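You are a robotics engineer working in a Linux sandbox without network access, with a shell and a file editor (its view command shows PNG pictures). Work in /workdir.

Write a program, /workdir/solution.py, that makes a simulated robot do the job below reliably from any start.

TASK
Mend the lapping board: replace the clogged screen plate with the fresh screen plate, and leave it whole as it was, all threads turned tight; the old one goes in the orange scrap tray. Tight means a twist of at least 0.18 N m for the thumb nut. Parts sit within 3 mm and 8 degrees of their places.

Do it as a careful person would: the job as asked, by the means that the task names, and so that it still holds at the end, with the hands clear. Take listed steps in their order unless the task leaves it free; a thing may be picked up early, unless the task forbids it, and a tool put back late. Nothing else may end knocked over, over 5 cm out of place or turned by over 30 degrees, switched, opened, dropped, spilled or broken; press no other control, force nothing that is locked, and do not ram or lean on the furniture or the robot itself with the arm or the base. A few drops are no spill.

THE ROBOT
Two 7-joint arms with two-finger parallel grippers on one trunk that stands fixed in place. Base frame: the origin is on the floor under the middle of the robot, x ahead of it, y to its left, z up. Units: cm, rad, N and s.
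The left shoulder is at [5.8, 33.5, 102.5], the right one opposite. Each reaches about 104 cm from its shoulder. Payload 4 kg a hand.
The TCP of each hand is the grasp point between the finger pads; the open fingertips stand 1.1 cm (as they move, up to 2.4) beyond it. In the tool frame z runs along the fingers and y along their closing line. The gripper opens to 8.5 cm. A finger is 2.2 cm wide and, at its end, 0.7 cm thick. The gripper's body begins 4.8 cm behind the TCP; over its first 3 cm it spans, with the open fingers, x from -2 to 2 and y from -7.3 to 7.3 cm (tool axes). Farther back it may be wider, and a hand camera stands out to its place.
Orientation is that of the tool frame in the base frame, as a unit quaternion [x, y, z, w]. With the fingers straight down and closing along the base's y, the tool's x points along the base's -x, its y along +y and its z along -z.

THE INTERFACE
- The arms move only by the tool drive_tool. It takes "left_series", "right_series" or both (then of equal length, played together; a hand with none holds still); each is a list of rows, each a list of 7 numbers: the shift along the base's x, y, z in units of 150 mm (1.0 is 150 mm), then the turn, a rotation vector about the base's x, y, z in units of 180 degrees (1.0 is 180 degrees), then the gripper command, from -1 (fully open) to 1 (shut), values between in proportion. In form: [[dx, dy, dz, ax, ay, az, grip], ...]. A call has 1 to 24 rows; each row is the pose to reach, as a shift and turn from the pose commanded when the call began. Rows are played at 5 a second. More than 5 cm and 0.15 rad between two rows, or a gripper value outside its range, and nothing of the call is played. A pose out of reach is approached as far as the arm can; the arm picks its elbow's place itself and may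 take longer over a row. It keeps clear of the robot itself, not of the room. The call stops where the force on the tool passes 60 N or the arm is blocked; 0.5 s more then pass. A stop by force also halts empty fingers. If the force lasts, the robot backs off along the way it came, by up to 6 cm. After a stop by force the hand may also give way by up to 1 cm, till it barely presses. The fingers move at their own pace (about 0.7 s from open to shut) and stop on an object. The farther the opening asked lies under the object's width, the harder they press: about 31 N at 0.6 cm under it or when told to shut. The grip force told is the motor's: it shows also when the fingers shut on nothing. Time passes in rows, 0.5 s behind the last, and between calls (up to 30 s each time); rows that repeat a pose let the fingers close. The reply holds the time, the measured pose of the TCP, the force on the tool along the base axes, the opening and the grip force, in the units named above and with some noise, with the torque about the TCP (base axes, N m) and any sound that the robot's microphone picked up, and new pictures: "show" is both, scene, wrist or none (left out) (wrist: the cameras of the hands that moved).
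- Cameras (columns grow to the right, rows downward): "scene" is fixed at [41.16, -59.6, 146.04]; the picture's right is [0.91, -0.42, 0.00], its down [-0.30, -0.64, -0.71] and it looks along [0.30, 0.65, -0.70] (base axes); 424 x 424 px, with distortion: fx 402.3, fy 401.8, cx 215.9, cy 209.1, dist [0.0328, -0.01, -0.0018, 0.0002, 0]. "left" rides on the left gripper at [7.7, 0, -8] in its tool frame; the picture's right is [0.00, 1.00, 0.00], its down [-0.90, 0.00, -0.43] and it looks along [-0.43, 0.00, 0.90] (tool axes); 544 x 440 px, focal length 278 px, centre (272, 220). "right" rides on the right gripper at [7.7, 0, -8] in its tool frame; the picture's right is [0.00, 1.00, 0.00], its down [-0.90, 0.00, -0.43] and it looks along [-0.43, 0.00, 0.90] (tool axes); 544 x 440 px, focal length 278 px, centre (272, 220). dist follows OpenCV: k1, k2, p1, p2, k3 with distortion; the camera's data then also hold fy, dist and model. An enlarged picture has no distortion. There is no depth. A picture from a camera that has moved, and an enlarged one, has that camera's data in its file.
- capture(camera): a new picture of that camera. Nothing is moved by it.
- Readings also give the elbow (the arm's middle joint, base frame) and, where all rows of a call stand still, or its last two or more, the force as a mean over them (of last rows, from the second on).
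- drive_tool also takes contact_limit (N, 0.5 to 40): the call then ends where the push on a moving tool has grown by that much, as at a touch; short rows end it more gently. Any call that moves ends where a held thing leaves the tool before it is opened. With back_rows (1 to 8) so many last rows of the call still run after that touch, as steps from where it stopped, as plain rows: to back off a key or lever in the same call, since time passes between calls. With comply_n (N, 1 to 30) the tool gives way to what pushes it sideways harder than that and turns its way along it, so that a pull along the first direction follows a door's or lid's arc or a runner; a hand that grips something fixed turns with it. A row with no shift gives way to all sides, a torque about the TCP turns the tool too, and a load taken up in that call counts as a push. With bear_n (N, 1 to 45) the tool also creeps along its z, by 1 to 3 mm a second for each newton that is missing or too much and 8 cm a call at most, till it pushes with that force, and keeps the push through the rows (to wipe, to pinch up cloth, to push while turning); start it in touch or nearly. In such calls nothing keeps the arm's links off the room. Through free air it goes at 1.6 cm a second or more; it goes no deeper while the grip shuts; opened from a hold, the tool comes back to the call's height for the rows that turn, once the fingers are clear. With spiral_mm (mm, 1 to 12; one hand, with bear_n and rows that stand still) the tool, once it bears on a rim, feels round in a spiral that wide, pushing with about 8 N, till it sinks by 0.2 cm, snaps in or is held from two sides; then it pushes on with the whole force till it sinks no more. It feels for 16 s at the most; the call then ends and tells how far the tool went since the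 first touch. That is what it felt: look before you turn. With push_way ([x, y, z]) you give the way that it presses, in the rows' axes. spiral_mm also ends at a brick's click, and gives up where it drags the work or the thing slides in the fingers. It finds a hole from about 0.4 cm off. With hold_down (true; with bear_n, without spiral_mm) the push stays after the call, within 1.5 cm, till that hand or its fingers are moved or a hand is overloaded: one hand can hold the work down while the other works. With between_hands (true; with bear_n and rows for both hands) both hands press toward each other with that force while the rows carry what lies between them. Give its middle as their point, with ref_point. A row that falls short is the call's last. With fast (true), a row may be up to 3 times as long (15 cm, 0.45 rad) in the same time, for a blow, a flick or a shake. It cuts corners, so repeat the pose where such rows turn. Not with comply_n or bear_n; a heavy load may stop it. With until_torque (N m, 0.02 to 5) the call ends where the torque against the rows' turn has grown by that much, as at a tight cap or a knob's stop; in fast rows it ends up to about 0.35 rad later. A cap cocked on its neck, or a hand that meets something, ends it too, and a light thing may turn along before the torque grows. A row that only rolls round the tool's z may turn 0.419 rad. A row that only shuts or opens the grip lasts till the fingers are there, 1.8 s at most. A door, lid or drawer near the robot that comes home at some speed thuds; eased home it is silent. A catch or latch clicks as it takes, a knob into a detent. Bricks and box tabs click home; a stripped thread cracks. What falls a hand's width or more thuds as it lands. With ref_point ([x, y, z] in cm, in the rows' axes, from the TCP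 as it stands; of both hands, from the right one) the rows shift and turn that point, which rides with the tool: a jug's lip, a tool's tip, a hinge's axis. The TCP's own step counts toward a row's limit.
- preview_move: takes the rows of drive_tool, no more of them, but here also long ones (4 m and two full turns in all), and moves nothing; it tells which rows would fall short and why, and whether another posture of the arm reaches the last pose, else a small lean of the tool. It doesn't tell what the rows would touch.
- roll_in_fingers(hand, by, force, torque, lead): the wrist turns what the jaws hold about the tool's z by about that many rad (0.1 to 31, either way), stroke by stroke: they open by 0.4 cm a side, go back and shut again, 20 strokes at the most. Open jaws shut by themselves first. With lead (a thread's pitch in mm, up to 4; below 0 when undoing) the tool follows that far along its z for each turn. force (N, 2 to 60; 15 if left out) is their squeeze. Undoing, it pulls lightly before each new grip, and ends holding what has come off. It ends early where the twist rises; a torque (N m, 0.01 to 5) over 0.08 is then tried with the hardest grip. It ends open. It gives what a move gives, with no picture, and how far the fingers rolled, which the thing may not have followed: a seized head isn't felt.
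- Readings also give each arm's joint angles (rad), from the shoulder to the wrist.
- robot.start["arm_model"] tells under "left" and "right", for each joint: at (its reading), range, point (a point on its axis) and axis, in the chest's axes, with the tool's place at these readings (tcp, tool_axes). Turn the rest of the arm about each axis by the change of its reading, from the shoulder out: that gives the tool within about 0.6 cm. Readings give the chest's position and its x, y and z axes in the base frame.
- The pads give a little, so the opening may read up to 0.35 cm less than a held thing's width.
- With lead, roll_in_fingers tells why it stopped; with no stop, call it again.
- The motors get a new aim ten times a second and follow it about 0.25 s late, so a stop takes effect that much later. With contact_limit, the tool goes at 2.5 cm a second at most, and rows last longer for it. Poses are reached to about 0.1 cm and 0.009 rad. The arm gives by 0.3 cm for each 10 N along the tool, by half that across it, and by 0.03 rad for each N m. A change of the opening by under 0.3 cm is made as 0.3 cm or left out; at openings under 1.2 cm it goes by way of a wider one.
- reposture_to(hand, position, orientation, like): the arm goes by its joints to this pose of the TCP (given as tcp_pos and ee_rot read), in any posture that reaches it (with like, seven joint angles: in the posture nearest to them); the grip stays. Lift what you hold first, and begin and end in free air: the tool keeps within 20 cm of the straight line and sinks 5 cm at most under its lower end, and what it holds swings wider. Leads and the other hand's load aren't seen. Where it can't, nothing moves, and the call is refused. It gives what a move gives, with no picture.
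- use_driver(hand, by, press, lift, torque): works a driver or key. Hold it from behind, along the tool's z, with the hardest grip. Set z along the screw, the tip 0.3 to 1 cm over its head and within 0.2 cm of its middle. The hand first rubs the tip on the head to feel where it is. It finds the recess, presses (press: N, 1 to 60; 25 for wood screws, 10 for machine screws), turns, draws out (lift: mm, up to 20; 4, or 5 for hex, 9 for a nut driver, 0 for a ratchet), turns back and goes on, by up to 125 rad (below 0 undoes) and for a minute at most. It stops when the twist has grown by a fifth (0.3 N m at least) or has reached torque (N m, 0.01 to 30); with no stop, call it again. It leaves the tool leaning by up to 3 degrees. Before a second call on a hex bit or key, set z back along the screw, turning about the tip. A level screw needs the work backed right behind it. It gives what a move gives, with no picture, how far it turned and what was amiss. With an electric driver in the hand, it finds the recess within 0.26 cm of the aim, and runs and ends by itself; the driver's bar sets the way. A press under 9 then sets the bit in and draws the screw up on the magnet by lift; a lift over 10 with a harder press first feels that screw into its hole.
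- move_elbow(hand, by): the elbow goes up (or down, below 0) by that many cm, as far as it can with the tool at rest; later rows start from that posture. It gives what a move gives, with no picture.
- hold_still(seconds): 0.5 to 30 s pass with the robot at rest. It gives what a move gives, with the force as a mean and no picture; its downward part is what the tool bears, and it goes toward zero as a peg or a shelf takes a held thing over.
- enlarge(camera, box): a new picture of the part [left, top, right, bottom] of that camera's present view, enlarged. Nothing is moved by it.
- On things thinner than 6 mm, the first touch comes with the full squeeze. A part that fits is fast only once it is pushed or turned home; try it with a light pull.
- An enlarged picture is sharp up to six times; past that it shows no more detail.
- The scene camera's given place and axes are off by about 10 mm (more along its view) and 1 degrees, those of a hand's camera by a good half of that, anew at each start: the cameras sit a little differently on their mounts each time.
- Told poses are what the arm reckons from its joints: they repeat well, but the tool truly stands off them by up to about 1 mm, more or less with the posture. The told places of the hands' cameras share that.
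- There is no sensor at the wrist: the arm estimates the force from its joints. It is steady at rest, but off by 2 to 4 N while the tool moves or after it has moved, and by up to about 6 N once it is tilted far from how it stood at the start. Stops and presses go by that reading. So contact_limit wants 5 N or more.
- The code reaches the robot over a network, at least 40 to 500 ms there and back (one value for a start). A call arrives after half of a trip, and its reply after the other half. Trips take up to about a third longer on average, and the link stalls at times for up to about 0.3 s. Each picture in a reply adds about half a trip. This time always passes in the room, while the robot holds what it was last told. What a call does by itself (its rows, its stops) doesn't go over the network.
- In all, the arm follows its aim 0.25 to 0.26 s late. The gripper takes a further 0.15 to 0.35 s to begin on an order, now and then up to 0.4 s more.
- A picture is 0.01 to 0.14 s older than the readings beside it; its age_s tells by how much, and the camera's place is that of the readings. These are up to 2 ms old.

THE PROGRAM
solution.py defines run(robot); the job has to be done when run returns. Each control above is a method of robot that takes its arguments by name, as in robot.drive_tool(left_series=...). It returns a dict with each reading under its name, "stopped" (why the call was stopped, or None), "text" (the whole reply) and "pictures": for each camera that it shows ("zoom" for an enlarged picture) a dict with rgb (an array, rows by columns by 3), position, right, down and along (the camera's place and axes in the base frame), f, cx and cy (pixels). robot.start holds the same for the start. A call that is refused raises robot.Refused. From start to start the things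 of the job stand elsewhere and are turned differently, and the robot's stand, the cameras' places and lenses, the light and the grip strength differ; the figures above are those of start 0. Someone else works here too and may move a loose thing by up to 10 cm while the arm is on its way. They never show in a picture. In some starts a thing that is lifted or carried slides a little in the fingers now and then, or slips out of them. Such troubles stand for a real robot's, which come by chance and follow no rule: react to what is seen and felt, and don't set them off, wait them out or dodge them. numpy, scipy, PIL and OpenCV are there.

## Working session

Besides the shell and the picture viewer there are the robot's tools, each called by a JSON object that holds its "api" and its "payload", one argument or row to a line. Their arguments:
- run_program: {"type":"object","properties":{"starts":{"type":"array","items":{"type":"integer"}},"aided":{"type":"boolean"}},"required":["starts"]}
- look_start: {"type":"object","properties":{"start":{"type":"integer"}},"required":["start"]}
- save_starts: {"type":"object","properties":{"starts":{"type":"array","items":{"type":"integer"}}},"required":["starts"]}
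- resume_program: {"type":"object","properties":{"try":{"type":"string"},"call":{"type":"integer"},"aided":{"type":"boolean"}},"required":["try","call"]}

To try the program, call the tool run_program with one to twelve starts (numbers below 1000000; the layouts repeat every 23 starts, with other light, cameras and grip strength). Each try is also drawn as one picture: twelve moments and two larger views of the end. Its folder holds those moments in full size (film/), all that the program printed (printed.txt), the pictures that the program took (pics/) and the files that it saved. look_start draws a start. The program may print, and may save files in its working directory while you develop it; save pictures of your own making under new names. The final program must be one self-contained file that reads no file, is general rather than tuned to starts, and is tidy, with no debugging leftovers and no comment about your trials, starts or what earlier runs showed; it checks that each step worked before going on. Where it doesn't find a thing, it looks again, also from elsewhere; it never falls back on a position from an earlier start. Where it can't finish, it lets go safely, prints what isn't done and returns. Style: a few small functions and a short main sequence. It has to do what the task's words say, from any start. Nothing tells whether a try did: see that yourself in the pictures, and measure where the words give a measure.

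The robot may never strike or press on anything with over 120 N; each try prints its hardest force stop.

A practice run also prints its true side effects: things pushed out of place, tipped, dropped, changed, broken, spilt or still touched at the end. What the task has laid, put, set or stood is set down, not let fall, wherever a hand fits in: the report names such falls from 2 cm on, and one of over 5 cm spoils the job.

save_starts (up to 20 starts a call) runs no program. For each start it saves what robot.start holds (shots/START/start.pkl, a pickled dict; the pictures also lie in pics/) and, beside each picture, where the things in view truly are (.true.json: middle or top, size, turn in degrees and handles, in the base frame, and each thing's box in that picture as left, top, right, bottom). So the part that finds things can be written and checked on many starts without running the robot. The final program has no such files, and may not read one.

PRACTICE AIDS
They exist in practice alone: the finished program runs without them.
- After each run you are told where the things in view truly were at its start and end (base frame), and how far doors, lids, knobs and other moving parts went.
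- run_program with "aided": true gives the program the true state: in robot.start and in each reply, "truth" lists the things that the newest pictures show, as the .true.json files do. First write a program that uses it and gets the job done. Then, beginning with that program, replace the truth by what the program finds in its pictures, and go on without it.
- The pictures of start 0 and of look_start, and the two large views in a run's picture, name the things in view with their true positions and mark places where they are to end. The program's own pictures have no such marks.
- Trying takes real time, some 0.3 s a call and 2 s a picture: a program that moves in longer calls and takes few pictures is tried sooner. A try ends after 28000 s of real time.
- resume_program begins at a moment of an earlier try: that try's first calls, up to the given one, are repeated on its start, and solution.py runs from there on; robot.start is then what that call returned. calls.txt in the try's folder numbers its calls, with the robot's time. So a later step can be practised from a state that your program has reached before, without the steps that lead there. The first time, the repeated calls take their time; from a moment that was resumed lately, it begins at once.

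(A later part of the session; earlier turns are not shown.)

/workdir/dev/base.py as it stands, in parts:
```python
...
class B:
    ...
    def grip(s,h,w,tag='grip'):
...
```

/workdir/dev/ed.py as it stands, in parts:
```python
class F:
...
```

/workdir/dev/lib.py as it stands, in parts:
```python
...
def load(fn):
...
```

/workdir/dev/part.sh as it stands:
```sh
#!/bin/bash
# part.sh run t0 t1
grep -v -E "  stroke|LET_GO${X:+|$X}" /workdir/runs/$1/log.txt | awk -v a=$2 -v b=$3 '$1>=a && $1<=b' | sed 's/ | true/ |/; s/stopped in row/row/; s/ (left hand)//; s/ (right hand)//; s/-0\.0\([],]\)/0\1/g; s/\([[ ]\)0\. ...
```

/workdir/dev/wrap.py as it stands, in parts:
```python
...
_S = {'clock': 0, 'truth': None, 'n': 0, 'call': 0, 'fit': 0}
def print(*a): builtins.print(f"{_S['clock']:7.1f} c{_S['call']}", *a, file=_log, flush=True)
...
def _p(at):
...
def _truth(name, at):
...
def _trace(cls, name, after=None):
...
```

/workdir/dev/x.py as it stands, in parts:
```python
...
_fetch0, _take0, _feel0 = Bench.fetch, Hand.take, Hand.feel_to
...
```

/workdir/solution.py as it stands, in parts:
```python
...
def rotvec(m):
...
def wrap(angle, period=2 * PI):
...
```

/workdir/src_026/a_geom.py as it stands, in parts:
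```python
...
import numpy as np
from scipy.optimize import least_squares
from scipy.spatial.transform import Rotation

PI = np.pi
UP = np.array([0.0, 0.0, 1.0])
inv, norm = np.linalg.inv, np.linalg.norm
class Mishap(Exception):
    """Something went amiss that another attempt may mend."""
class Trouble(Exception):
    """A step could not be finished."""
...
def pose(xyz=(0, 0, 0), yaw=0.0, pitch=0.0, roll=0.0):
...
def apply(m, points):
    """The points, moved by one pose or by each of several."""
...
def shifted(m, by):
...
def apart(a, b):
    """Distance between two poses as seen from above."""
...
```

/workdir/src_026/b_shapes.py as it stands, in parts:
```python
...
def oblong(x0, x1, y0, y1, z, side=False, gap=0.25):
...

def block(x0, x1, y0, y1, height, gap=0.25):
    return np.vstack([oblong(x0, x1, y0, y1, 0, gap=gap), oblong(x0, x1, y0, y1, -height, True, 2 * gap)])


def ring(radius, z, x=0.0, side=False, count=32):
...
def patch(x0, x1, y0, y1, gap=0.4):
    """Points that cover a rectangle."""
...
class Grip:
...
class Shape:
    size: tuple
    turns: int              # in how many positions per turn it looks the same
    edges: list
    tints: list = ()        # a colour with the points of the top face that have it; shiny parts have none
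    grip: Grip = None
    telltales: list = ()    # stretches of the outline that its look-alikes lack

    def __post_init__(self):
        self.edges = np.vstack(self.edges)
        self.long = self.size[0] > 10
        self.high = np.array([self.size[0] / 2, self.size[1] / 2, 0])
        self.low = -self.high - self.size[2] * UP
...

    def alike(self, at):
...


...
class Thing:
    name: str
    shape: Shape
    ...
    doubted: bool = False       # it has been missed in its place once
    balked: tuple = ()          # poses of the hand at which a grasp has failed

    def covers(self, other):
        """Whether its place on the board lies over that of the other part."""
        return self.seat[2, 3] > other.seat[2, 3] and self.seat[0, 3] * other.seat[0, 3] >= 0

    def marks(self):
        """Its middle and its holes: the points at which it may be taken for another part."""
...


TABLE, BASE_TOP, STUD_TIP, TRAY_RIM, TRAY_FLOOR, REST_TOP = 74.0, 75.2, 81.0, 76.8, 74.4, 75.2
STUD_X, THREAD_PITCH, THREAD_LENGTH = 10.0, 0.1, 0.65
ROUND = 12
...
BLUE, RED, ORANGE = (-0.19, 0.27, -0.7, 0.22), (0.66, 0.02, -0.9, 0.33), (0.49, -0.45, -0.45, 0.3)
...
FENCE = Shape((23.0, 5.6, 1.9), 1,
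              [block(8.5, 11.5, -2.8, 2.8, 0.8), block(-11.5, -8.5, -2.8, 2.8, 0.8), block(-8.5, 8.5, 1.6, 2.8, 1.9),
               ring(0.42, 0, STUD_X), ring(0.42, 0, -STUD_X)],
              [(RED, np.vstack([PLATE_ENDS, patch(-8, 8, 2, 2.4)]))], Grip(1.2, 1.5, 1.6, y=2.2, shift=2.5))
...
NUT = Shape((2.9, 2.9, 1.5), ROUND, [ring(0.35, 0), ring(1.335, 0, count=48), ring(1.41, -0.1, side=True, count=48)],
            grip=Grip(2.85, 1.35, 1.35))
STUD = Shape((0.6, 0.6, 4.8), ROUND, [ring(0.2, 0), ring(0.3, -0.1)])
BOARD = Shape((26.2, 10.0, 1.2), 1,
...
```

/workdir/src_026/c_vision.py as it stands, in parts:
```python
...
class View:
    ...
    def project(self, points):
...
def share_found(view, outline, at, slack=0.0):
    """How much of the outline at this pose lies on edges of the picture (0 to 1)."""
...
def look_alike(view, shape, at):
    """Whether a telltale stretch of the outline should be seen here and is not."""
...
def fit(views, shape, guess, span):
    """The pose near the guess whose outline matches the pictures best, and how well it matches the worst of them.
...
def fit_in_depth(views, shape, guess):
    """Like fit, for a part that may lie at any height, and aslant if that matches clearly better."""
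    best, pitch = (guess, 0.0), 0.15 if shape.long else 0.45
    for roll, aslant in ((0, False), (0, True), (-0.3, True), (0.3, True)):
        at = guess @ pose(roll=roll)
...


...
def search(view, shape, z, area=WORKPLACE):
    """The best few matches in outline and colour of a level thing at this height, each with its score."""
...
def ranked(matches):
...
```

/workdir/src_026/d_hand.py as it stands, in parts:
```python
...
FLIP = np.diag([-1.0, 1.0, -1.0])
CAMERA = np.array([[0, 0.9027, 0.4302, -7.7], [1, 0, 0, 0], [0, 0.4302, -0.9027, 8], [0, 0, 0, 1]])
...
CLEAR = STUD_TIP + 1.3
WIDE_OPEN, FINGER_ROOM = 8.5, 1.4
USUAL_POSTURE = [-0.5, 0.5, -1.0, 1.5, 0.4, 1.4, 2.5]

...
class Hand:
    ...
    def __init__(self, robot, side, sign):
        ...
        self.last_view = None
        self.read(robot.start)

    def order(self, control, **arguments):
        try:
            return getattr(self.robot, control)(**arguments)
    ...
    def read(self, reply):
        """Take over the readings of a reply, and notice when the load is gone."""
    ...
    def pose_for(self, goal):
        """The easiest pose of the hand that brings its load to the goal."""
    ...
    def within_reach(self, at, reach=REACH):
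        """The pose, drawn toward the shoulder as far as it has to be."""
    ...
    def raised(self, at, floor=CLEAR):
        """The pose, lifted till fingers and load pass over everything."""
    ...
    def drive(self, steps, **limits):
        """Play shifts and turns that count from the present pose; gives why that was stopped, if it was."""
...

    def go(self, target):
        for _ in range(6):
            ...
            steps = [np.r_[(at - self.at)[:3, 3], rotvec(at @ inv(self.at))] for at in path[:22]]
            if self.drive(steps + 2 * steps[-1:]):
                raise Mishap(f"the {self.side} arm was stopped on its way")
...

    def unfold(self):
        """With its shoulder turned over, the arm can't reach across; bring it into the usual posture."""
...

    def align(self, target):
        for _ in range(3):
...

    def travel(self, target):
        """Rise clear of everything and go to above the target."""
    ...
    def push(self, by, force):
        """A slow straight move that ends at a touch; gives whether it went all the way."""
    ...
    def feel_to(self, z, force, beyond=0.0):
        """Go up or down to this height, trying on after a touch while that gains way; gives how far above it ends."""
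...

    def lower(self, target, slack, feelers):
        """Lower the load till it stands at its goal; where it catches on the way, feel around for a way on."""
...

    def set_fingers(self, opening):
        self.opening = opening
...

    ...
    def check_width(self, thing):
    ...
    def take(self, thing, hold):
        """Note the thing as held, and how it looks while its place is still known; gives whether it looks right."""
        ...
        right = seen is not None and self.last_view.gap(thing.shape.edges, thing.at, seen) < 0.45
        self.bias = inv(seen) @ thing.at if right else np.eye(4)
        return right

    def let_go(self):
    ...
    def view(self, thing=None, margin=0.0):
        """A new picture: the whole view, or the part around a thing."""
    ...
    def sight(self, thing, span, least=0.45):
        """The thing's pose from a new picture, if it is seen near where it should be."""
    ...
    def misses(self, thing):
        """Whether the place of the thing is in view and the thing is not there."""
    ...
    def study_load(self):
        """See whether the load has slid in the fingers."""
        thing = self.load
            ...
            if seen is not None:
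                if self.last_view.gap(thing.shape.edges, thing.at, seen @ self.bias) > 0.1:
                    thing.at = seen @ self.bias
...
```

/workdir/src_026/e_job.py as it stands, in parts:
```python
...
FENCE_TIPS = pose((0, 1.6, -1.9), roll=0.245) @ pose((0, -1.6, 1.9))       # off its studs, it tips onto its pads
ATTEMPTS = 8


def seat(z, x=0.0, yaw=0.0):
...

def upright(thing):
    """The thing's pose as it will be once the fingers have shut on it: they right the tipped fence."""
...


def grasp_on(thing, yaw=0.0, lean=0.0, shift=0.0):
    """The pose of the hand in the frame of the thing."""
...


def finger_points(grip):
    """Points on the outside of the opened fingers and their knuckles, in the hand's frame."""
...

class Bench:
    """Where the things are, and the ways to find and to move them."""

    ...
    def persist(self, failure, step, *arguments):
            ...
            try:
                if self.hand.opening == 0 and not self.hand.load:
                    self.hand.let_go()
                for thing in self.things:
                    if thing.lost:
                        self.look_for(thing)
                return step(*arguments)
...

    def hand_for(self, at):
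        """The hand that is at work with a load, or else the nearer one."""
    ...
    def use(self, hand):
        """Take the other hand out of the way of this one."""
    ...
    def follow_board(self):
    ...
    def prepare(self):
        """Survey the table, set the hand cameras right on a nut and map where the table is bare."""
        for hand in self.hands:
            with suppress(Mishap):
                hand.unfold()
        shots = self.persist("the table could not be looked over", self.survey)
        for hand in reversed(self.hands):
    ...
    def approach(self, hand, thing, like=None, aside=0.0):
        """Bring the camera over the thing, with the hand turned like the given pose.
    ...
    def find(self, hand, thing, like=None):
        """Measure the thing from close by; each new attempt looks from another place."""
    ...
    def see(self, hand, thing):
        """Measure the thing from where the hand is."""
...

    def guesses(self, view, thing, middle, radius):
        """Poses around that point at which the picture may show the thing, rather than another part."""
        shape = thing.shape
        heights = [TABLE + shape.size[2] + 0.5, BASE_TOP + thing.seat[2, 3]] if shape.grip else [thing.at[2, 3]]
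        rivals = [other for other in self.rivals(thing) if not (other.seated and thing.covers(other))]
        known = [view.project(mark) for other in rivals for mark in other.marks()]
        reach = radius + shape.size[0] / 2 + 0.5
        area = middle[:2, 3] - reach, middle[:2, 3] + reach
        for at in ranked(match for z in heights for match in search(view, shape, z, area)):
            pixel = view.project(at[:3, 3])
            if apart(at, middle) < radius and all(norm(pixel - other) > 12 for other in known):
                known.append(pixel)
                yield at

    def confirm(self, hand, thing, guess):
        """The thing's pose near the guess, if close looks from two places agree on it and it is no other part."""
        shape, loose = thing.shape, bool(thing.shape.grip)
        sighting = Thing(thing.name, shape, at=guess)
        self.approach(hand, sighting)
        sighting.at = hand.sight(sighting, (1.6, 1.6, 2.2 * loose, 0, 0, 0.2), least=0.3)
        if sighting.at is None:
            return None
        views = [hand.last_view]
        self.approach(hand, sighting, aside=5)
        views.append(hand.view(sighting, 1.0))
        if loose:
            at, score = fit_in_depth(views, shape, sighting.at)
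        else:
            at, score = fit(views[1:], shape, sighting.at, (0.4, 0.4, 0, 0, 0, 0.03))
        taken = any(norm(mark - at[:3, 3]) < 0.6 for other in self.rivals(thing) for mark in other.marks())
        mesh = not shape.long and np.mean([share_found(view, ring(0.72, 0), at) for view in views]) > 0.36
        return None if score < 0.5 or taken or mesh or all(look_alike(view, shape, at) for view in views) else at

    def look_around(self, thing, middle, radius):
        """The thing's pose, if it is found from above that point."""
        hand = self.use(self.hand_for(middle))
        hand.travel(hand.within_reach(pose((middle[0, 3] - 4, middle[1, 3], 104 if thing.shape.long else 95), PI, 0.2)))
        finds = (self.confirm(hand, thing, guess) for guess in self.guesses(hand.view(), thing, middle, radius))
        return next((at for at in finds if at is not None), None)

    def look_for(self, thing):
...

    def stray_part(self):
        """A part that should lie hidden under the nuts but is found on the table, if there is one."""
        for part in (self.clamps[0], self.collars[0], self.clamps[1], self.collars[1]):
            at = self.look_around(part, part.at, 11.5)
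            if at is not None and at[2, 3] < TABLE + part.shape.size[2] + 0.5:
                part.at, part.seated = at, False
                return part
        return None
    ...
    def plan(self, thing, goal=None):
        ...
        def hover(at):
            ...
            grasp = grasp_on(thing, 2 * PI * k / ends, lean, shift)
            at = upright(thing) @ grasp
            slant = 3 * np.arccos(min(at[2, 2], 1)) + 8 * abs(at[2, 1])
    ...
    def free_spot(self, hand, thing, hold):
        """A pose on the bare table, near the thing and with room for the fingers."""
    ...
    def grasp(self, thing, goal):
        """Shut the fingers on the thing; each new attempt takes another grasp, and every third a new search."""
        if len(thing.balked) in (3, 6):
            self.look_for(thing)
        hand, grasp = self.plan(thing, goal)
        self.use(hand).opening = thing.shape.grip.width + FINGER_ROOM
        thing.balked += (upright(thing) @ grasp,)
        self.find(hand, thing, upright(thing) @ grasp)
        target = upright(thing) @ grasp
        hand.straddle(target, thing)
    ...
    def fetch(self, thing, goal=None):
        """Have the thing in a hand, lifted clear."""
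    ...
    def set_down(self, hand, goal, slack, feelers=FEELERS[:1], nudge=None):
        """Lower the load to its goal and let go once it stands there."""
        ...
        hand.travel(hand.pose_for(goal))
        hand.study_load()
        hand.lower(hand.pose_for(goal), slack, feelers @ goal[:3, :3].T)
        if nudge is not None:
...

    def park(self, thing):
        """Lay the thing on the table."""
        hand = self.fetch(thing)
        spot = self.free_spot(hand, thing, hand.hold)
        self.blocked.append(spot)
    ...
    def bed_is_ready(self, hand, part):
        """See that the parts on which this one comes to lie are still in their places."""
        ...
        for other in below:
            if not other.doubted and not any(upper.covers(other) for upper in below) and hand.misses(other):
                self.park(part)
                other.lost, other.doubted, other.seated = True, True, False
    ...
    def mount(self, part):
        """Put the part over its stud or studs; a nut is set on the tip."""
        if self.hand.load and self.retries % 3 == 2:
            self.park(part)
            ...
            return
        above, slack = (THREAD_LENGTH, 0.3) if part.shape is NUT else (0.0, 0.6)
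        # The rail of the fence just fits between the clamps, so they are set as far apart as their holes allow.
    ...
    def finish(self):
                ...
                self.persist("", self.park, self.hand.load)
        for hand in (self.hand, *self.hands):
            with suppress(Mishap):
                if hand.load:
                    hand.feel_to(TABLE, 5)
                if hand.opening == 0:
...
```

```bash
cd /workdir; cat dev/ed.py; cat > /tmp/e1.py <<'E'
from ed import F
with F('src/a_geom.py') as r:
    r("from scipy.optimize import least_squares\n", "from scipy.optimize import least_squares\nfrom scipy.spatial.distance import cdist\n")
with F('src/b_shapes.py') as r:
    r('''def block(x0, x1, y0, y1, height, gap=0.25):
    return np.vstack([oblong(x0, x1, y0, y1, 0, gap=gap), oblong(x0, x1, y0, y1, -height, True, 2 * gap)])
''','''def block(x0, x1, y0, y1, height, gap=0.25, top=0.0):
    return np.vstack([oblong(x0, x1, y0, y1, top, gap=gap), oblong(x0, x1, y0, y1, top - height, True, 2 * gap)])
''')
    r('''    telltales: list = ()    # stretches of the outline that its look-alikes lack
''','''    telltales: list = ()    # stretches of the outline that its look-alikes lack
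    proper: np.ndarray = None   # of a part that has tumbled: the frame that it has when it lies the right way up
''')
    r('''    balked: tuple = ()          # poses of the hand at which a grasp has failed

''','''    balked: tuple = ()          # poses of the hand at which a grasp has failed

    def __post_init__(self):
        self.kind = self.shape  # its shape when it lies the right way up

''')
    r('''STUD = Shape(''','''OVERTURNED_NUT = Shape(NUT.size, ROUND, [ring(0.425, 0), ring(0.765, 0, count=48), ring(1.335, -0.5, count=48),
                                         ring(1.41, -0.6, side=True)], grip=NUT.grip, proper=pose(-1.5 * UP, pitch=PI))
OVERTURNED_FENCE = Shape(FENCE.size, 1,
                         [block(-8.5, 8.5, 1.6, 2.8, 1.9), ring(0.42, -1.1, STUD_X), ring(0.42, -1.1, -STUD_X),
                          *(block(x, x + 3, -2.8, 2.8, 0.8, top=-1.1) for x in (-11.5, 8.5))],
                         FENCE.tints, FENCE.grip, proper=pose(-1.9 * UP, pitch=PI))
FENCE_ON_EDGE = Shape((23.0, 6.3, 1.2), 1,
                      [block(-8.5, 8.5, 1.25, 3.15, 1.2),
                       *(block(x, x + 3, 2.35, 3.15, 5.6, top=4.4) for x in (-11.5, 8.5))],
                      [(RED, patch(-8, 8, 1.6, 2.8))], Grip(1.9, 1.05, 1.08, y=2.2, shift=2.5),
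                      proper=pose((0, 3.15, 1.6), roll=-PI / 2))
LIES = {NUT: (NUT, OVERTURNED_NUT), FENCE: (FENCE, OVERTURNED_FENCE, FENCE_ON_EDGE)}
STUD = Shape(''')
with F('src/c_vision.py') as r:
    r("for roll, aslant in ((0, False), (0, True), (-0.3, True), (0.3, True)):",
      "for roll, aslant in ((0, False), (0, True), (-0.3, True), (0.3, True), (-0.6, True), (0.6, True)):")
with F('src/d_hand.py') as r:
    r("WIDE_OPEN, FINGER_ROOM = 8.5, 1.4\n", "WIDE_OPEN, FINGER_ROOM, STAND_OFF = 8.5, 1.4, 14.0\n")
    r('''        self.read(robot.start)

''','''        self.read(robot.start)
        self.askew = self.joints[1] < 0     # with its shoulder turned over, the arm can't reach across

''')
    r('''    def go(self, target):''','''    def go(self, target, **limits):''')
    r("if self.drive(steps + 2 * steps[-1:]):", "if self.drive(steps + 2 * steps[-1:], **limits):")
    r.between('''    def unfold(self):''','''    def align(self''','''    def swing(self, target, like):
        """Go to a pose in free air by the joints, in the posture nearest to the given one."""
        self.read(self.order("reposture_to", hand=self.side, position=target[:3, 3].tolist(), like=list(like),
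                             orientation=Rotation.from_matrix(target[:3, :3] @ FLIP).as_quat().tolist()))

    def unfold(self):
        """Bring an arm that stands askew into the usual posture; a slanting hand backs off first."""
        if self.askew:
            if self.at[2, 2] < 0.95:
                self.push(STAND_OFF * self.at[:3, 2], 20)
            self.askew = False
            self.swing(pose((*self.at[:2, 3], 108)), USUAL_POSTURE)

''')
    r.between('''    def lower(self, target''','''    def set_fingers''','''    def hover(self, goal):
        """Bring the load, as it now lies in the fingers, over its goal; gives the hand's pose for that goal."""
        self.study_load()
        target = self.pose_for(goal)
        self.go(self.raised(target), contact_limit=15)
        self.align(self.raised(target))
        return target

    def lower(self, goal, slack, feelers):
        """Lower the load till it stands at its goal; where it catches on the way, rise and try a little aside."""
        for aside in feelers:
            gap = self.feel_to(self.hover(shifted(goal, aside))[2, 3], 5, beyond=0.9)
            if gap < -0.6:
                raise Mishap(f"the {self.load.name} found nothing to stand on")
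            if gap < slack:
                return
        self.hover(goal)
        raise Mishap(f"the {self.load.name} stopped short of its place")

''')
    r("self.bias = inv(seen) @ thing.at if right else np.eye(4)", "self.bias = inv(seen) @ thing.at if right and not thing.shape.long else np.eye(4)")
    r('''        """See whether the load has slid in the fingers."""''','''        """See how the load lies in the fingers; the sight of a small part only tells whether it has slid."""''')
    r("if self.last_view.gap(thing.shape.edges, thing.at, seen @ self.bias) > 0.1:", "if thing.shape.long or self.last_view.gap(thing.shape.edges, thing.at, seen @ self.bias) > 0.1:")
with F('src/e_job.py') as r:
    r("ATTEMPTS = 8\n", "MEETING = (60, 0, 102)      # where the hands pass a part to each other\nATTEMPTS = 8\n")
    r.between("def upright(thing):", "def grasp_on(", '''def as_gripped(thing):
    """The thing's pose as it will be once the fingers have shut on it: they take a little roll out of the fence."""
    if thing.kind is not FENCE:
        return thing.at
    yaw, pitch, roll = Rotation.from_matrix(thing.at[:3, :3]).as_euler("ZYX")
    rail = np.array([0, FENCE.grip.y, 0])
    return pose(apply(thing.at, rail), yaw, pitch, roll - np.clip(roll, -0.3, 0.3)) @ pose(-rail)


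def ways_to_lie(thing, at):
    """The shapes and rough poses that a part seen at this pose may have; the fence's pads may be on either side."""
    poses = (at, at @ pose((0, 2 * FENCE.grip.y, 0), PI)) if thing.kind is FENCE else (at,)
    return product(LIES.get(thing.kind, [thing.kind]), poses)


''')
    r('''class Bench:''','''def meeting_pose(giver, taker, hold):
    """Where to hold a part so that the other hand, at the given pose from the giver's, comes from its own side."""
    between = np.sign(giver.shoulder[1]) * (UP - taker[:3, 2])
    axes = np.array([np.cross(between, np.cross(hold[:3, 0], between)), between, np.cross(hold[:3, 0], between)])
    at = pose(MEETING)
    at[:3, :3] = axes / norm(axes, axis=1, keepdims=True)
    if at[:3, :3] @ (UP + taker[:3, 2]) @ (-0.5, 0, 1) < 0:
        at[:3, :3] = FLIP @ at[:3, :3]
    return at @ pose(-taker[:3, 3] / 2)


class Bench:''')
    r('''                if self.hand.opening == 0 and not self.hand.load:
                    self.hand.let_go()
                for thing in self.things:
                    if thing.lost:
''','''                self.free_hands()
                for thing in self.things:
                    if thing.lost or len(thing.balked) in (3, 6):
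''')
    r('''    def hand_for(self, at):''','''    def free_hands(self):
        """Open fingers that are shut on nothing, and have both arms in the usual posture."""
        for hand in sorted(self.hands, key=lambda hand: bool(hand.load)):
            if hand.opening == 0 and not hand.load:
                hand.let_go()
            hand.unfold()

    def hand_for(self, at):''')
    r('''        for hand in self.hands:
            with suppress(Mishap):
                hand.unfold()
        shots =''','''        shots =''')
    r.between('''    def guesses(self''','''    def stray_part(''','''    def guesses(self, view, thing, middle, radius):
        """Sightings around that point at which the picture may show the thing, rather than another part."""
        rivals = [other for other in self.rivals(thing) if not (other.seated and thing.covers(other))]
        known = [view.project(mark) for other in rivals for mark in other.marks()]
        reach, matches = radius + thing.kind.size[0] / 2 + 0.5, []
        area = middle[:2, 3] - reach, middle[:2, 3] + reach
        for shape in LIES.get(thing.kind, [thing.kind]):
            for z in (TABLE + shape.size[2] + 0.5, BASE_TOP + thing.seat[2, 3]) if shape.grip else (thing.at[2, 3],):
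                matches += [(score, Thing(thing.name, shape, at=at)) for score, at in search(view, shape, z, area)]
        for sighting in ranked(matches):
            pixel = view.project(sighting.at[:3, 3])
            if apart(sighting.at, middle) < radius and all(norm(pixel - other) > 12 for other in known):
                known.append(pixel)
                yield sighting

    def confirm(self, hand, thing, sighting):
        """The sighting made exact, if close looks from two places agree on it and it is no other part."""
        shape, loose = sighting.shape, bool(sighting.shape.grip)
        self.approach(hand, sighting)
        sighting.at = hand.sight(sighting, (1.6, 1.6, 2.2 * loose, 0, 0, 0.2), least=0.3)
        if sighting.at is None:
            return None
        views = [hand.last_view]
        self.approach(hand, sighting, aside=5)
        views.append(hand.view(sighting, 1.0))
        if loose:
            fits = [(*fit_in_depth(views, shape, at), shape) for shape, at in ways_to_lie(thing, sighting.at)]
            at, score, shape = max(fits, key=lambda found: found[1])
        else:
            at, score = fit(views[1:], shape, sighting.at, (0.4, 0.4, 0, 0, 0, 0.03))
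        taken = any(norm(mark - at[:3, 3]) < 0.6 for other in self.rivals(thing) for mark in other.marks())
        mesh = not shape.long and np.mean([share_found(view, ring(0.58, 0), at) for view in views]) > 0.36
        if score < 0.5 or taken or mesh or all(look_alike(view, shape, at) for view in views):
            return None
        return Thing(thing.name, shape, at=at)

    def look_around(self, thing, middle, radius):
        """A sighting of the thing, if it is found from above that point."""
        hand = self.use(self.hand_for(middle))
        hand.travel(hand.within_reach(pose((middle[0, 3] - 4, middle[1, 3], 104 if thing.shape.long else 95), PI, 0.2)))
        guesses = self.guesses(hand.view(), thing, middle, radius)
        return next(filter(None, (self.confirm(hand, thing, guess) for guess in guesses)), None)

    def look_for(self, thing):
        """Search where the thing was, and then farther and farther around."""
        places = (0, 0), (-8, 3), (8, -3), (0, -18), (0, 18), (-14, -18), (-14, 18), (14, -18), (14, 18)
        finds = (self.look_around(thing, shifted(thing.at, (x, y, 0)), 18) for x, y in places)
        sighting, thing.lost = next(filter(None, finds), None), False
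        if sighting is None:
            raise Trouble(f"the {thing.name} is nowhere to be seen")
        thing.shape, thing.at = sighting.shape, sighting.at
        if thing.shape.grip:
            x, y, z = (thing.at - self.board.at @ thing.seat)[:3, 3]
            in_place = np.hypot(x, y) < 0.7 and -0.5 < z < 0.35 + THREAD_LENGTH * (thing.shape is NUT)
            thing.seated = in_place and thing.shape is thing.kind
        self.follow_board()

''')
    r('''            at = self.look_around(part, part.at, 11.5)
            if at is not None and at[2, 3] < TABLE + part.shape.size[2] + 0.5:
                part.at, part.seated = at, False
''','''            sighting = self.look_around(part, part.at, 11.5)
            if sighting and sighting.at[2, 3] < TABLE + part.shape.size[2] + 0.5:
                part.at, part.seated = sighting.at, False
''')
    r("at = upright(thing) @ grasp", "at = as_gripped(thing) @ grasp")
    r('''each new attempt takes another grasp, and every third a new search."""
        if len(thing.balked) in (3, 6):
            self.look_for(thing)
''','''each new attempt takes another grasp."""
''')
    r("thing.balked += (upright(thing) @ grasp,)", "thing.balked += (as_gripped(thing) @ grasp,)")
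    r("self.find(hand, thing, upright(thing) @ grasp)", "self.find(hand, thing, as_gripped(thing) @ grasp)")
    r("target = upright(thing) @ grasp", "target = as_gripped(thing) @ grasp")
    r('''        hand.study_load()
        hand.lower(hand.pose_for(goal), slack''','''        hand.lower(goal, slack''')
    r('''    def park(self, thing):
        """Lay the thing on the table."""
        hand = self.fetch(thing)
''','''    def turn_over(self, giver):
        """Pass a part that has tumbled to the other hand, which takes it by its proper top; gives that hand."""
        def clearance(grasp):
            fingers = apply(giver.hold @ thing.shape.proper @ grasp, finger_points(thing.kind.grip))
            return cdist(fingers, finger_points(thing.shape.grip)).min()

        thing, taker = giver.load, self.hands[giver is self.hands[0]]
        righted, ends = Thing(thing.name, thing.kind, at=pose(MEETING)), 2 if thing.kind.long else 24
        grasp = max((grasp_on(righted, 2 * PI * k / ends) for k in range(ends)), key=clearance)
        between = giver.hold @ thing.shape.proper @ grasp
        meeting, stand_off = meeting_pose(giver, between, giver.hold), pose(STAND_OFF * UP)
        giver.go(giver.within_reach(pose((meeting @ stand_off)[:3, 3], giver.yaw)))
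        taker.set_fingers(thing.kind.grip.width + FINGER_ROOM)
        for hand, at in ((giver, meeting), (taker, meeting @ between)):
            hand.askew = True
            hand.swing(at @ stand_off, hand.joints)
        giver.study_load()
        giver.push((meeting - giver.at)[:3, 3], 12)
        if not taker.push((thing.at @ thing.shape.proper @ grasp - taker.at)[:3, 3], 12):
            raise Mishap(f"the fingers met something on their way to the {thing.name}")
        taker.set_fingers(0)
        taker.check_width(righted)
        giver.let_go()
        self.hand, thing.shape = taker, thing.kind
        taker.take(thing, inv(grasp))
        self.free_hands()
        return self.use(taker)

    def park(self, thing):
        """Lay the thing on the table, the right way up."""
        hand = self.fetch(thing)
        if thing.shape is not thing.kind:
            hand = self.turn_over(hand)
''')
    r('''            if not other.doubted and not any(upper.covers(other) for upper in below) and hand.misses(other):
''','''            uppermost = not any(upper.covers(other) for upper in below)
            if uppermost and not other.doubted and (self.retries > 2 or hand.misses(other)):
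''')
    r.between('''        if self.hand.load and self.retries % 3 == 2:''','''        above, slack =''','''        if part.shape is not part.kind or self.hand.load and self.retries % 3 == 2:
            self.park(part)
        hand = self.fetch(part, self.board.at @ part.seat)
        like = hand.pose_for(self.board.at @ part.seat)
        stud = min(self.studs, key=lambda stud: apart(stud.at, like @ CAMERA if part.shape.long else like))
        self.find(hand, self.board if part.shape.long else stud, like)
        if not self.bed_is_ready(hand, part):
            return
        if part.shape.long:
            hand.travel(shifted(like, -4.5 * self.board.at[:3, 1]))
            self.see(hand, stud)
        self.board.at = shifted(self.board.at, (stud.at - self.board.at @ stud.seat)[:3, 3])
''')
    r('''        for hand in (self.hand, *self.hands):
            with suppress(Mishap):
                if hand.load:''','''        for hand in (self.hand, *self.hands):
            with suppress(Mishap):
                self.free_hands()
                if hand.load:''')
E
PYTHONPATH=dev python3 /tmp/e1.py; dev/build.sh; awk 'length>120{print FILENAME": "FNR}' src/*.py; python3 -c "import ast;ast.parse(open('solution.py').read())"; grep -n "upright" src/*.py
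```

```text
class F:
    def __init__(self,p): self.p='/workdir/'+p; self.s=open(self.p).read()
    def __enter__(self): return self
    def __exit__(self,t,*a):
        if t is None: open(self.p,'w').write(self.s)
    def __call__(self,a,b):
        assert self.s.count(a)==1,(a,self.s.count(a)); self.s=self.s.replace(a,b)
    def between(self,a,b,new):
        i=self.s.index(a); j=self.s.index(b,i) if b else len(self.s); self.s=self.s[:i]+new+self.s[j:]
1330 clean.py
src/e_job.py:484:        """Draw the board a little toward the robot, by a nut, if an upright hand can't work on that nut."""
```

```bash
cd /workdir; cat > /tmp/e2.py <<'E'
from ed import F
with F('src/e_job.py') as r:
    r.between("def meeting_pose(", "class Bench:", '''def meeting_pose(giver, taker):
    """Where the giver holds its load so that the other hand, at this pose in its frame, comes from its own side."""
    y = np.sign(giver.shoulder[1]) * (UP - taker[:3, 2])
    z = np.cross(giver.hold[:3, 0], y)
    at = pose(MEETING)
    at[:3, :3] = [axis / norm(axis) for axis in (np.cross(y, z), y, z)]
    if at[:3, :3] @ (UP + taker[:3, 2]) @ (-0.5, 0, 1) < 0:     # the wrists belong above it and toward the robot
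        at[:3, :3] = FLIP @ at[:3, :3]
    return at @ pose(-taker[:3, 3] / 2)


''')
    r("meeting_pose(giver, between, giver.hold)", "meeting_pose(giver, between)")
    r("thing, taker = giver.load, self.hands[giver is self.hands[0]]", "thing, taker = giver.load, next(hand for hand in self.hands if hand is not giver)")
with F('dev/wrap.py') as r:
    r("'draw_near', 'stray_part'): _trace(Bench, _n)", "'draw_near', 'stray_part', 'turn_over'): _trace(Bench, _n)\n_trace(Hand, 'swing', lambda s, r: f\"{s.side} {_p(s.at)} {s.joints}\")")
    r("d = inv(h) @ self.hold; print('SLID', self", "d = inv(h) @ self.hold; print('SLID' if norm(d[:3, 3]) > 0.45 or norm(rotvec(d)) > 0.035 or not self.load.shape.long else 'seen', self")
    r("tn = {'NUT': 'thumb nut',", "tn = {'OVERTURNED_NUT': 'thumb nut', 'OVERTURNED_FENCE': 'guide fence', 'FENCE_ON_EDGE': 'guide fence', 'NUT': 'thumb nut',")
    r('''    print(f"  fit{_S['fit']} {name}''', '''    if _S.get('deep'): return at, score
    print(f"  fit{_S['fit']} {name}''')
    r('''_search = search
''', '''_deep = fit_in_depth
def fit_in_depth(views, shape, guess):
    _S['deep'] = True; t0 = time.process_time(); at, score = _deep(views, shape, guess); _S['deep'] = False
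    name = next((k for k, v in globals().items() if v is shape), '?')
    for view in views:
        _S['fit'] += 1; ok, jpg = cv2.imencode('.png', view.rgb)
        pickle.dump(dict(png=jpg, told=view.told, camera=view.camera, focal=view.focal, centre=view.centre, boxes=view.boxes, name=name, guess=guess, at=at, score=score, truth=_S['truth']), open(f"fit{_S['fit']:03d}.pkl", 'wb'))
    print(f"  deep{_S['fit']} {name} {score:.2f} {_p(at)} {time.process_time() - t0:.1f}s", _truth({'NUT': 'thumb nut', 'FENCE': 'guide fence', 'CLAMP': 'screen clamp', 'COLLAR': 'nylon collar'}.get(name), at))
    return at, score
_search = search
''')
    r("name = next(k for k, v in globals().items() if v is shape)\n", "name = next((k for k, v in globals().items() if v is shape), '?')\n")
E
PYTHONPATH=dev python3 /tmp/e2.py
cat >> dev/faults.py <<'E'
# TUMBLES: {(name, n-th fetch): lie name}
import dataclasses
_fetches = {}
def fetch(self, thing, goal=None):
    hand = _fetch0(self, thing, goal)
    n = _fetches[thing.name] = _fetches.get(thing.name, 0) + 1
    lie = globals().get('TUMBLES', {}).get((thing.name, n))
    if lie and thing.shape is thing.kind:
        print('NOTE fault: tumbling', thing.name, lie)
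        lie, kind = globals()[lie], thing.kind
        thing.shape, thing.kind = dataclasses.replace(kind, edges=[kind.edges], proper=inv(lie.proper)), lie
        try:
            hand = self.turn_over(hand)
            self.set_down(hand, self.free_spot(hand, thing, hand.hold), 1.1)
        finally:
            thing.shape = thing.kind = kind; thing.lost = True
        raise Mishap('injected tumble')
    return hand
Bench.fetch = fetch
E
cat > dev/x6.py <<'E'
DROPS, SHIFTS, SKIPS, BLIND = {}, {}, [], []
TUMBLES = {('thumb nut', 1): 'OVERTURNED_NUT', ('guide fence', 1): 'OVERTURNED_FENCE', ('guide fence', 3): 'FENCE_ON_EDGE'}
E
cat dev/x6.py dev/faults.py > dev/x.py; dev/build.sh dev dev/x.py; cat dev/build.sh; python3 -c "import ast;ast.parse(open('solution.py').read())"
```

```text
1330 clean.py
#!/bin/bash
# build.sh            -> clean solution;  build.sh dev [extra.py] -> with the logging wrapper
cd /workdir
cat src/[a-z]_*.py > clean.py
if [ "$1" = dev ]; then cat clean.py dev/wrap.py $2 > solution.py; else cp clean.py solution.py; fi
python3 -m py_compile solution.py && python3 -m pyflakes clean.py 2>/dev/null; wc -l clean.py
```

{"api": "run_program", "payload": {
  "starts": [123],
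  "aided": true
}}

```text
start 123: the program ran to its end; ended at 1076 s after 445 calls; force stops 0; side effects: lp nut1 on the floor; picture: runs/028_start123/film.png
truly, at the start (base frame, cm): lapping board middle [58.8, 6.4, 77.5], turned -94.0 degrees; fresh screen plate middle [63.9, 25.3, 75.6], turned -3.0 degrees; guide fence middle [58.8, 6.4, 78.0], turned -94.0 degrees; screen clamp middle [59.5, 16.4, 77.6], turned -94.0 degrees; nylon collar middle [59.5, 16.4, 79.4], turned -94.0 degrees; screen clamp middle [58.1, -3.6, 77.6], turned -94.0 degrees; nylon collar middle [58.1, -3.6, 79.4], turned -94.0 degrees; thumb nut middle [59.5, 16.4, 80.5], turned -94.0 degrees; thumb nut middle [58.1, -3.6, 80.5], turned -94.0 degrees; clogged screen plate middle [58.8, 6.4, 76.6], turned -94.0 degrees; orange scrap tray top [69.5, -20.0, 74.4], turned -90.0 degrees; wax band pattern middle [64.9, -38.7, 76.3], turned -90.0 degrees; plate rest middle [63.9, 25.3, 74.6], turned -93.0 degrees; scrap tray middle [69.5, -20.0, 75.4], turned -90.0 degrees; wax band pattern middle [64.9, -42.9, 76.3], turned -90.0 degrees; wax signet pattern middle [69.5, -38.7, 76.4], turned -90.0 degrees
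truly, at the end (base frame, cm): lapping board middle [58.8, 6.4, 77.5], turned -94.0 degrees; fresh screen plate middle [63.9, 25.3, 75.6], turned -3.0 degrees; guide fence middle [58.8, 6.4, 78.0], turned -94.0 degrees; screen clamp middle [59.5, 16.4, 77.6], turned -94.0 degrees; nylon collar middle [59.5, 16.4, 79.4], turned -94.0 degrees; screen clamp middle [58.1, -3.6, 77.6], turned -94.0 degrees; nylon collar middle [58.1, -3.6, 79.4], turned -94.0 degrees; thumb nut middle [59.5, 16.4, 80.5], turned -94.0 degrees; thumb nut middle [-0.7, 71.0, 0.7], turned 36.0 degrees; clogged screen plate middle [58.8, 6.4, 76.6], turned -94.0 degrees; orange scrap tray top [69.5, -20.0, 74.4], turned -90.0 degrees; wax band pattern middle [64.9, -38.7, 76.3], turned -90.0 degrees; wax signet pattern middle [69.5, -38.7, 76.4], turned -90.0 degrees; pattern block middle [69.5, -45.0, 74.8], turned -90.0 degrees; wax bezel pattern middle [74.1, -38.7, 76.6], turned -90.0 degrees; scrap tray middle [69.5, -20.0, 75.4], turned -90.0 degrees
solution.py:1124: UserWarning: Gimbal lock detected. Setting third angle to zero since it is not possible to uniquely determine all angles.
  hand.swing(at @ stand_off, hand.joints)
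```

```bash
cd /workdir; W=210 dev/part.sh 028_start123 170 330 | grep -v -E "search|deep" | head -70
```

```text
  205.3 c61 TAKE ['thumb nut','[0,0,-0.97] [0,0,0]']
  205.3 c62   fit13 NUT 0.65 [58.09,-3.62,82.95] [-6.0,0.4,0.2] d=[0.03,0.01,0.04] [0,0.6,0] | [58.1,-3.6,82.2] yaw -140.0 tilt 0
  205.3 c62   -> right [58.06,-3.63,83.88] [-6.0,-0.2,0.2] w 2.79 gf 44.6 stretch 61.3
  207.8 c63 NOTE fault: tumbling thumb nut OVERTURNED_NUT
  207.8 c63 TURN_OVER ['right']
  211.9 c65 SWING ['[60.0,-15.72,102.0] [0,0,90.0]',[-0.103,0.845,-1.068,1.0,0.716,1.625,2.311]]
  216.8 c66   -> right [60.02,-15.74,102.05] [-0.1,0.1,89.8] [-0.812,1.656,-1.646,1.415,0.141,0.972,3.065]
  216.8 c66 SWING ['[60.0,15.72,102.0] [-90.0,-90.0,0]',[-0.143,0.154,0.141,1.845,-0.03,1.147,0.635]]
  221.7 c67   -> left [60.01,15.69,101.99] [-45.1,-89.9,-45.1] [-0.307,0.99,-0.101,1.438,-1.325,1.67,-0.716]
  221.7 c68   fit14 ? 0.69 [60.05,-14.94,102.06] [0.5,0.1,89.8] d=[0.03,0.01,0.17] [0,0.6,0] 
  238.7 c72   -> [59.99,-1.72,101.98] [-0.2,0,89.8]
  238.7 c72 TAKE ['thumb nut','[0,0,-0.97] [-90.0,0,0]']
  238.7 c73   fit15 OVERTURNED_NUT 0.63 [59.99,0.5,101.91] [179.0,-0.1,89.9] d=[-0.02,-0.03,-0.31] [0,-1.0,0] | [60.0,-0.3,101.9] yaw -180.0 tilt 90
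  238.7 c73   -> left [59.97,1.77,101.95] [-45.0,-89.8,-45.0] w 2.79 gf 44.5 stretch 54.2
  245.9 c74 SWING ['[59.91,-15.7,108.0] [0,0,0]',[-0.5,0.5,-1.0,1.5,0.4,1.4,2.5]]
  250.3 c75   -> right [59.88,-15.65,108.02] [0.1,0.1,0.3] [0.04,0.731,-0.726,0.815,0.459,1.717,2.592]
  256.8 c76 SWING ['[59.98,15.78,108.0] [0,0,0]',[-0.5,0.5,-1.0,1.5,0.4,1.4,2.5]]
  256.8 c77 Trying again: reposture_to was refused (it found no way there; nothing moved).
  256.8 c77 LOOK_FOR ['thumb nut']
  270.3 c81    TEXT ['left hand out of reach,approached as far as the arm can: row 12 (row 12: joint 6 at its end (1 is at the shoulder); short by 0.2 cm and 0.07 rad)']
  271.3 c82    TEXT ['left hand out of reach,approached as far as the arm can: row 1 (row 1: joint 6 at its end (1 is at the shoulder); short by 0.2 cm and 0.07 rad)']
  272.4 c83    TEXT ['left hand out of reach,approached as far as the arm can: row 1 (row 1: joint 6 at its end (1 is at the shoulder); short by 0.3 cm and 0.052 rad)']
  273.7 c84    TEXT ['left hand out of reach,approached as far as the arm can: row 2 (row 2: joint 6 at its end (1 is at the shoulder); short by 0.3 cm and 0.087 rad)']
  281.1 c88   fit16 OVERTURNED_NUT 0.45 [58.18,-3.42,84.03] [0,0,0] d=[-0.21,-1.16,2.73] [0,0,0] | [52.6,1.7,85.8] yaw 10.0 tilt 180
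  297.9 c92   fit69 OVERTURNED_NUT 0.48 [56.35,23.54,77.3] [16.6,0,0] d=[-0.2,1.43,1.3] [0,0,0] | [50.2,23.7,82.7] yaw 32.0 tilt 180
  315.2 c96   fit122 OVERTURNED_NUT 0.12 [45.14,12.37,83.29] [16.6,0,0] d=[1.4,-1.43,1.99] [0,0,0] | [37.2,16.6,85.8] yaw 17.0 tilt 179
  318.9 c98   fit123 OVERTURNED_NUT 0.32 [70.53,21.98,74.59] [8.3,0,0] d=[0.31,0.32,-1.41] [0,0,0] | [63.5,22.8,82.8] yaw 34.0 tilt 180
```

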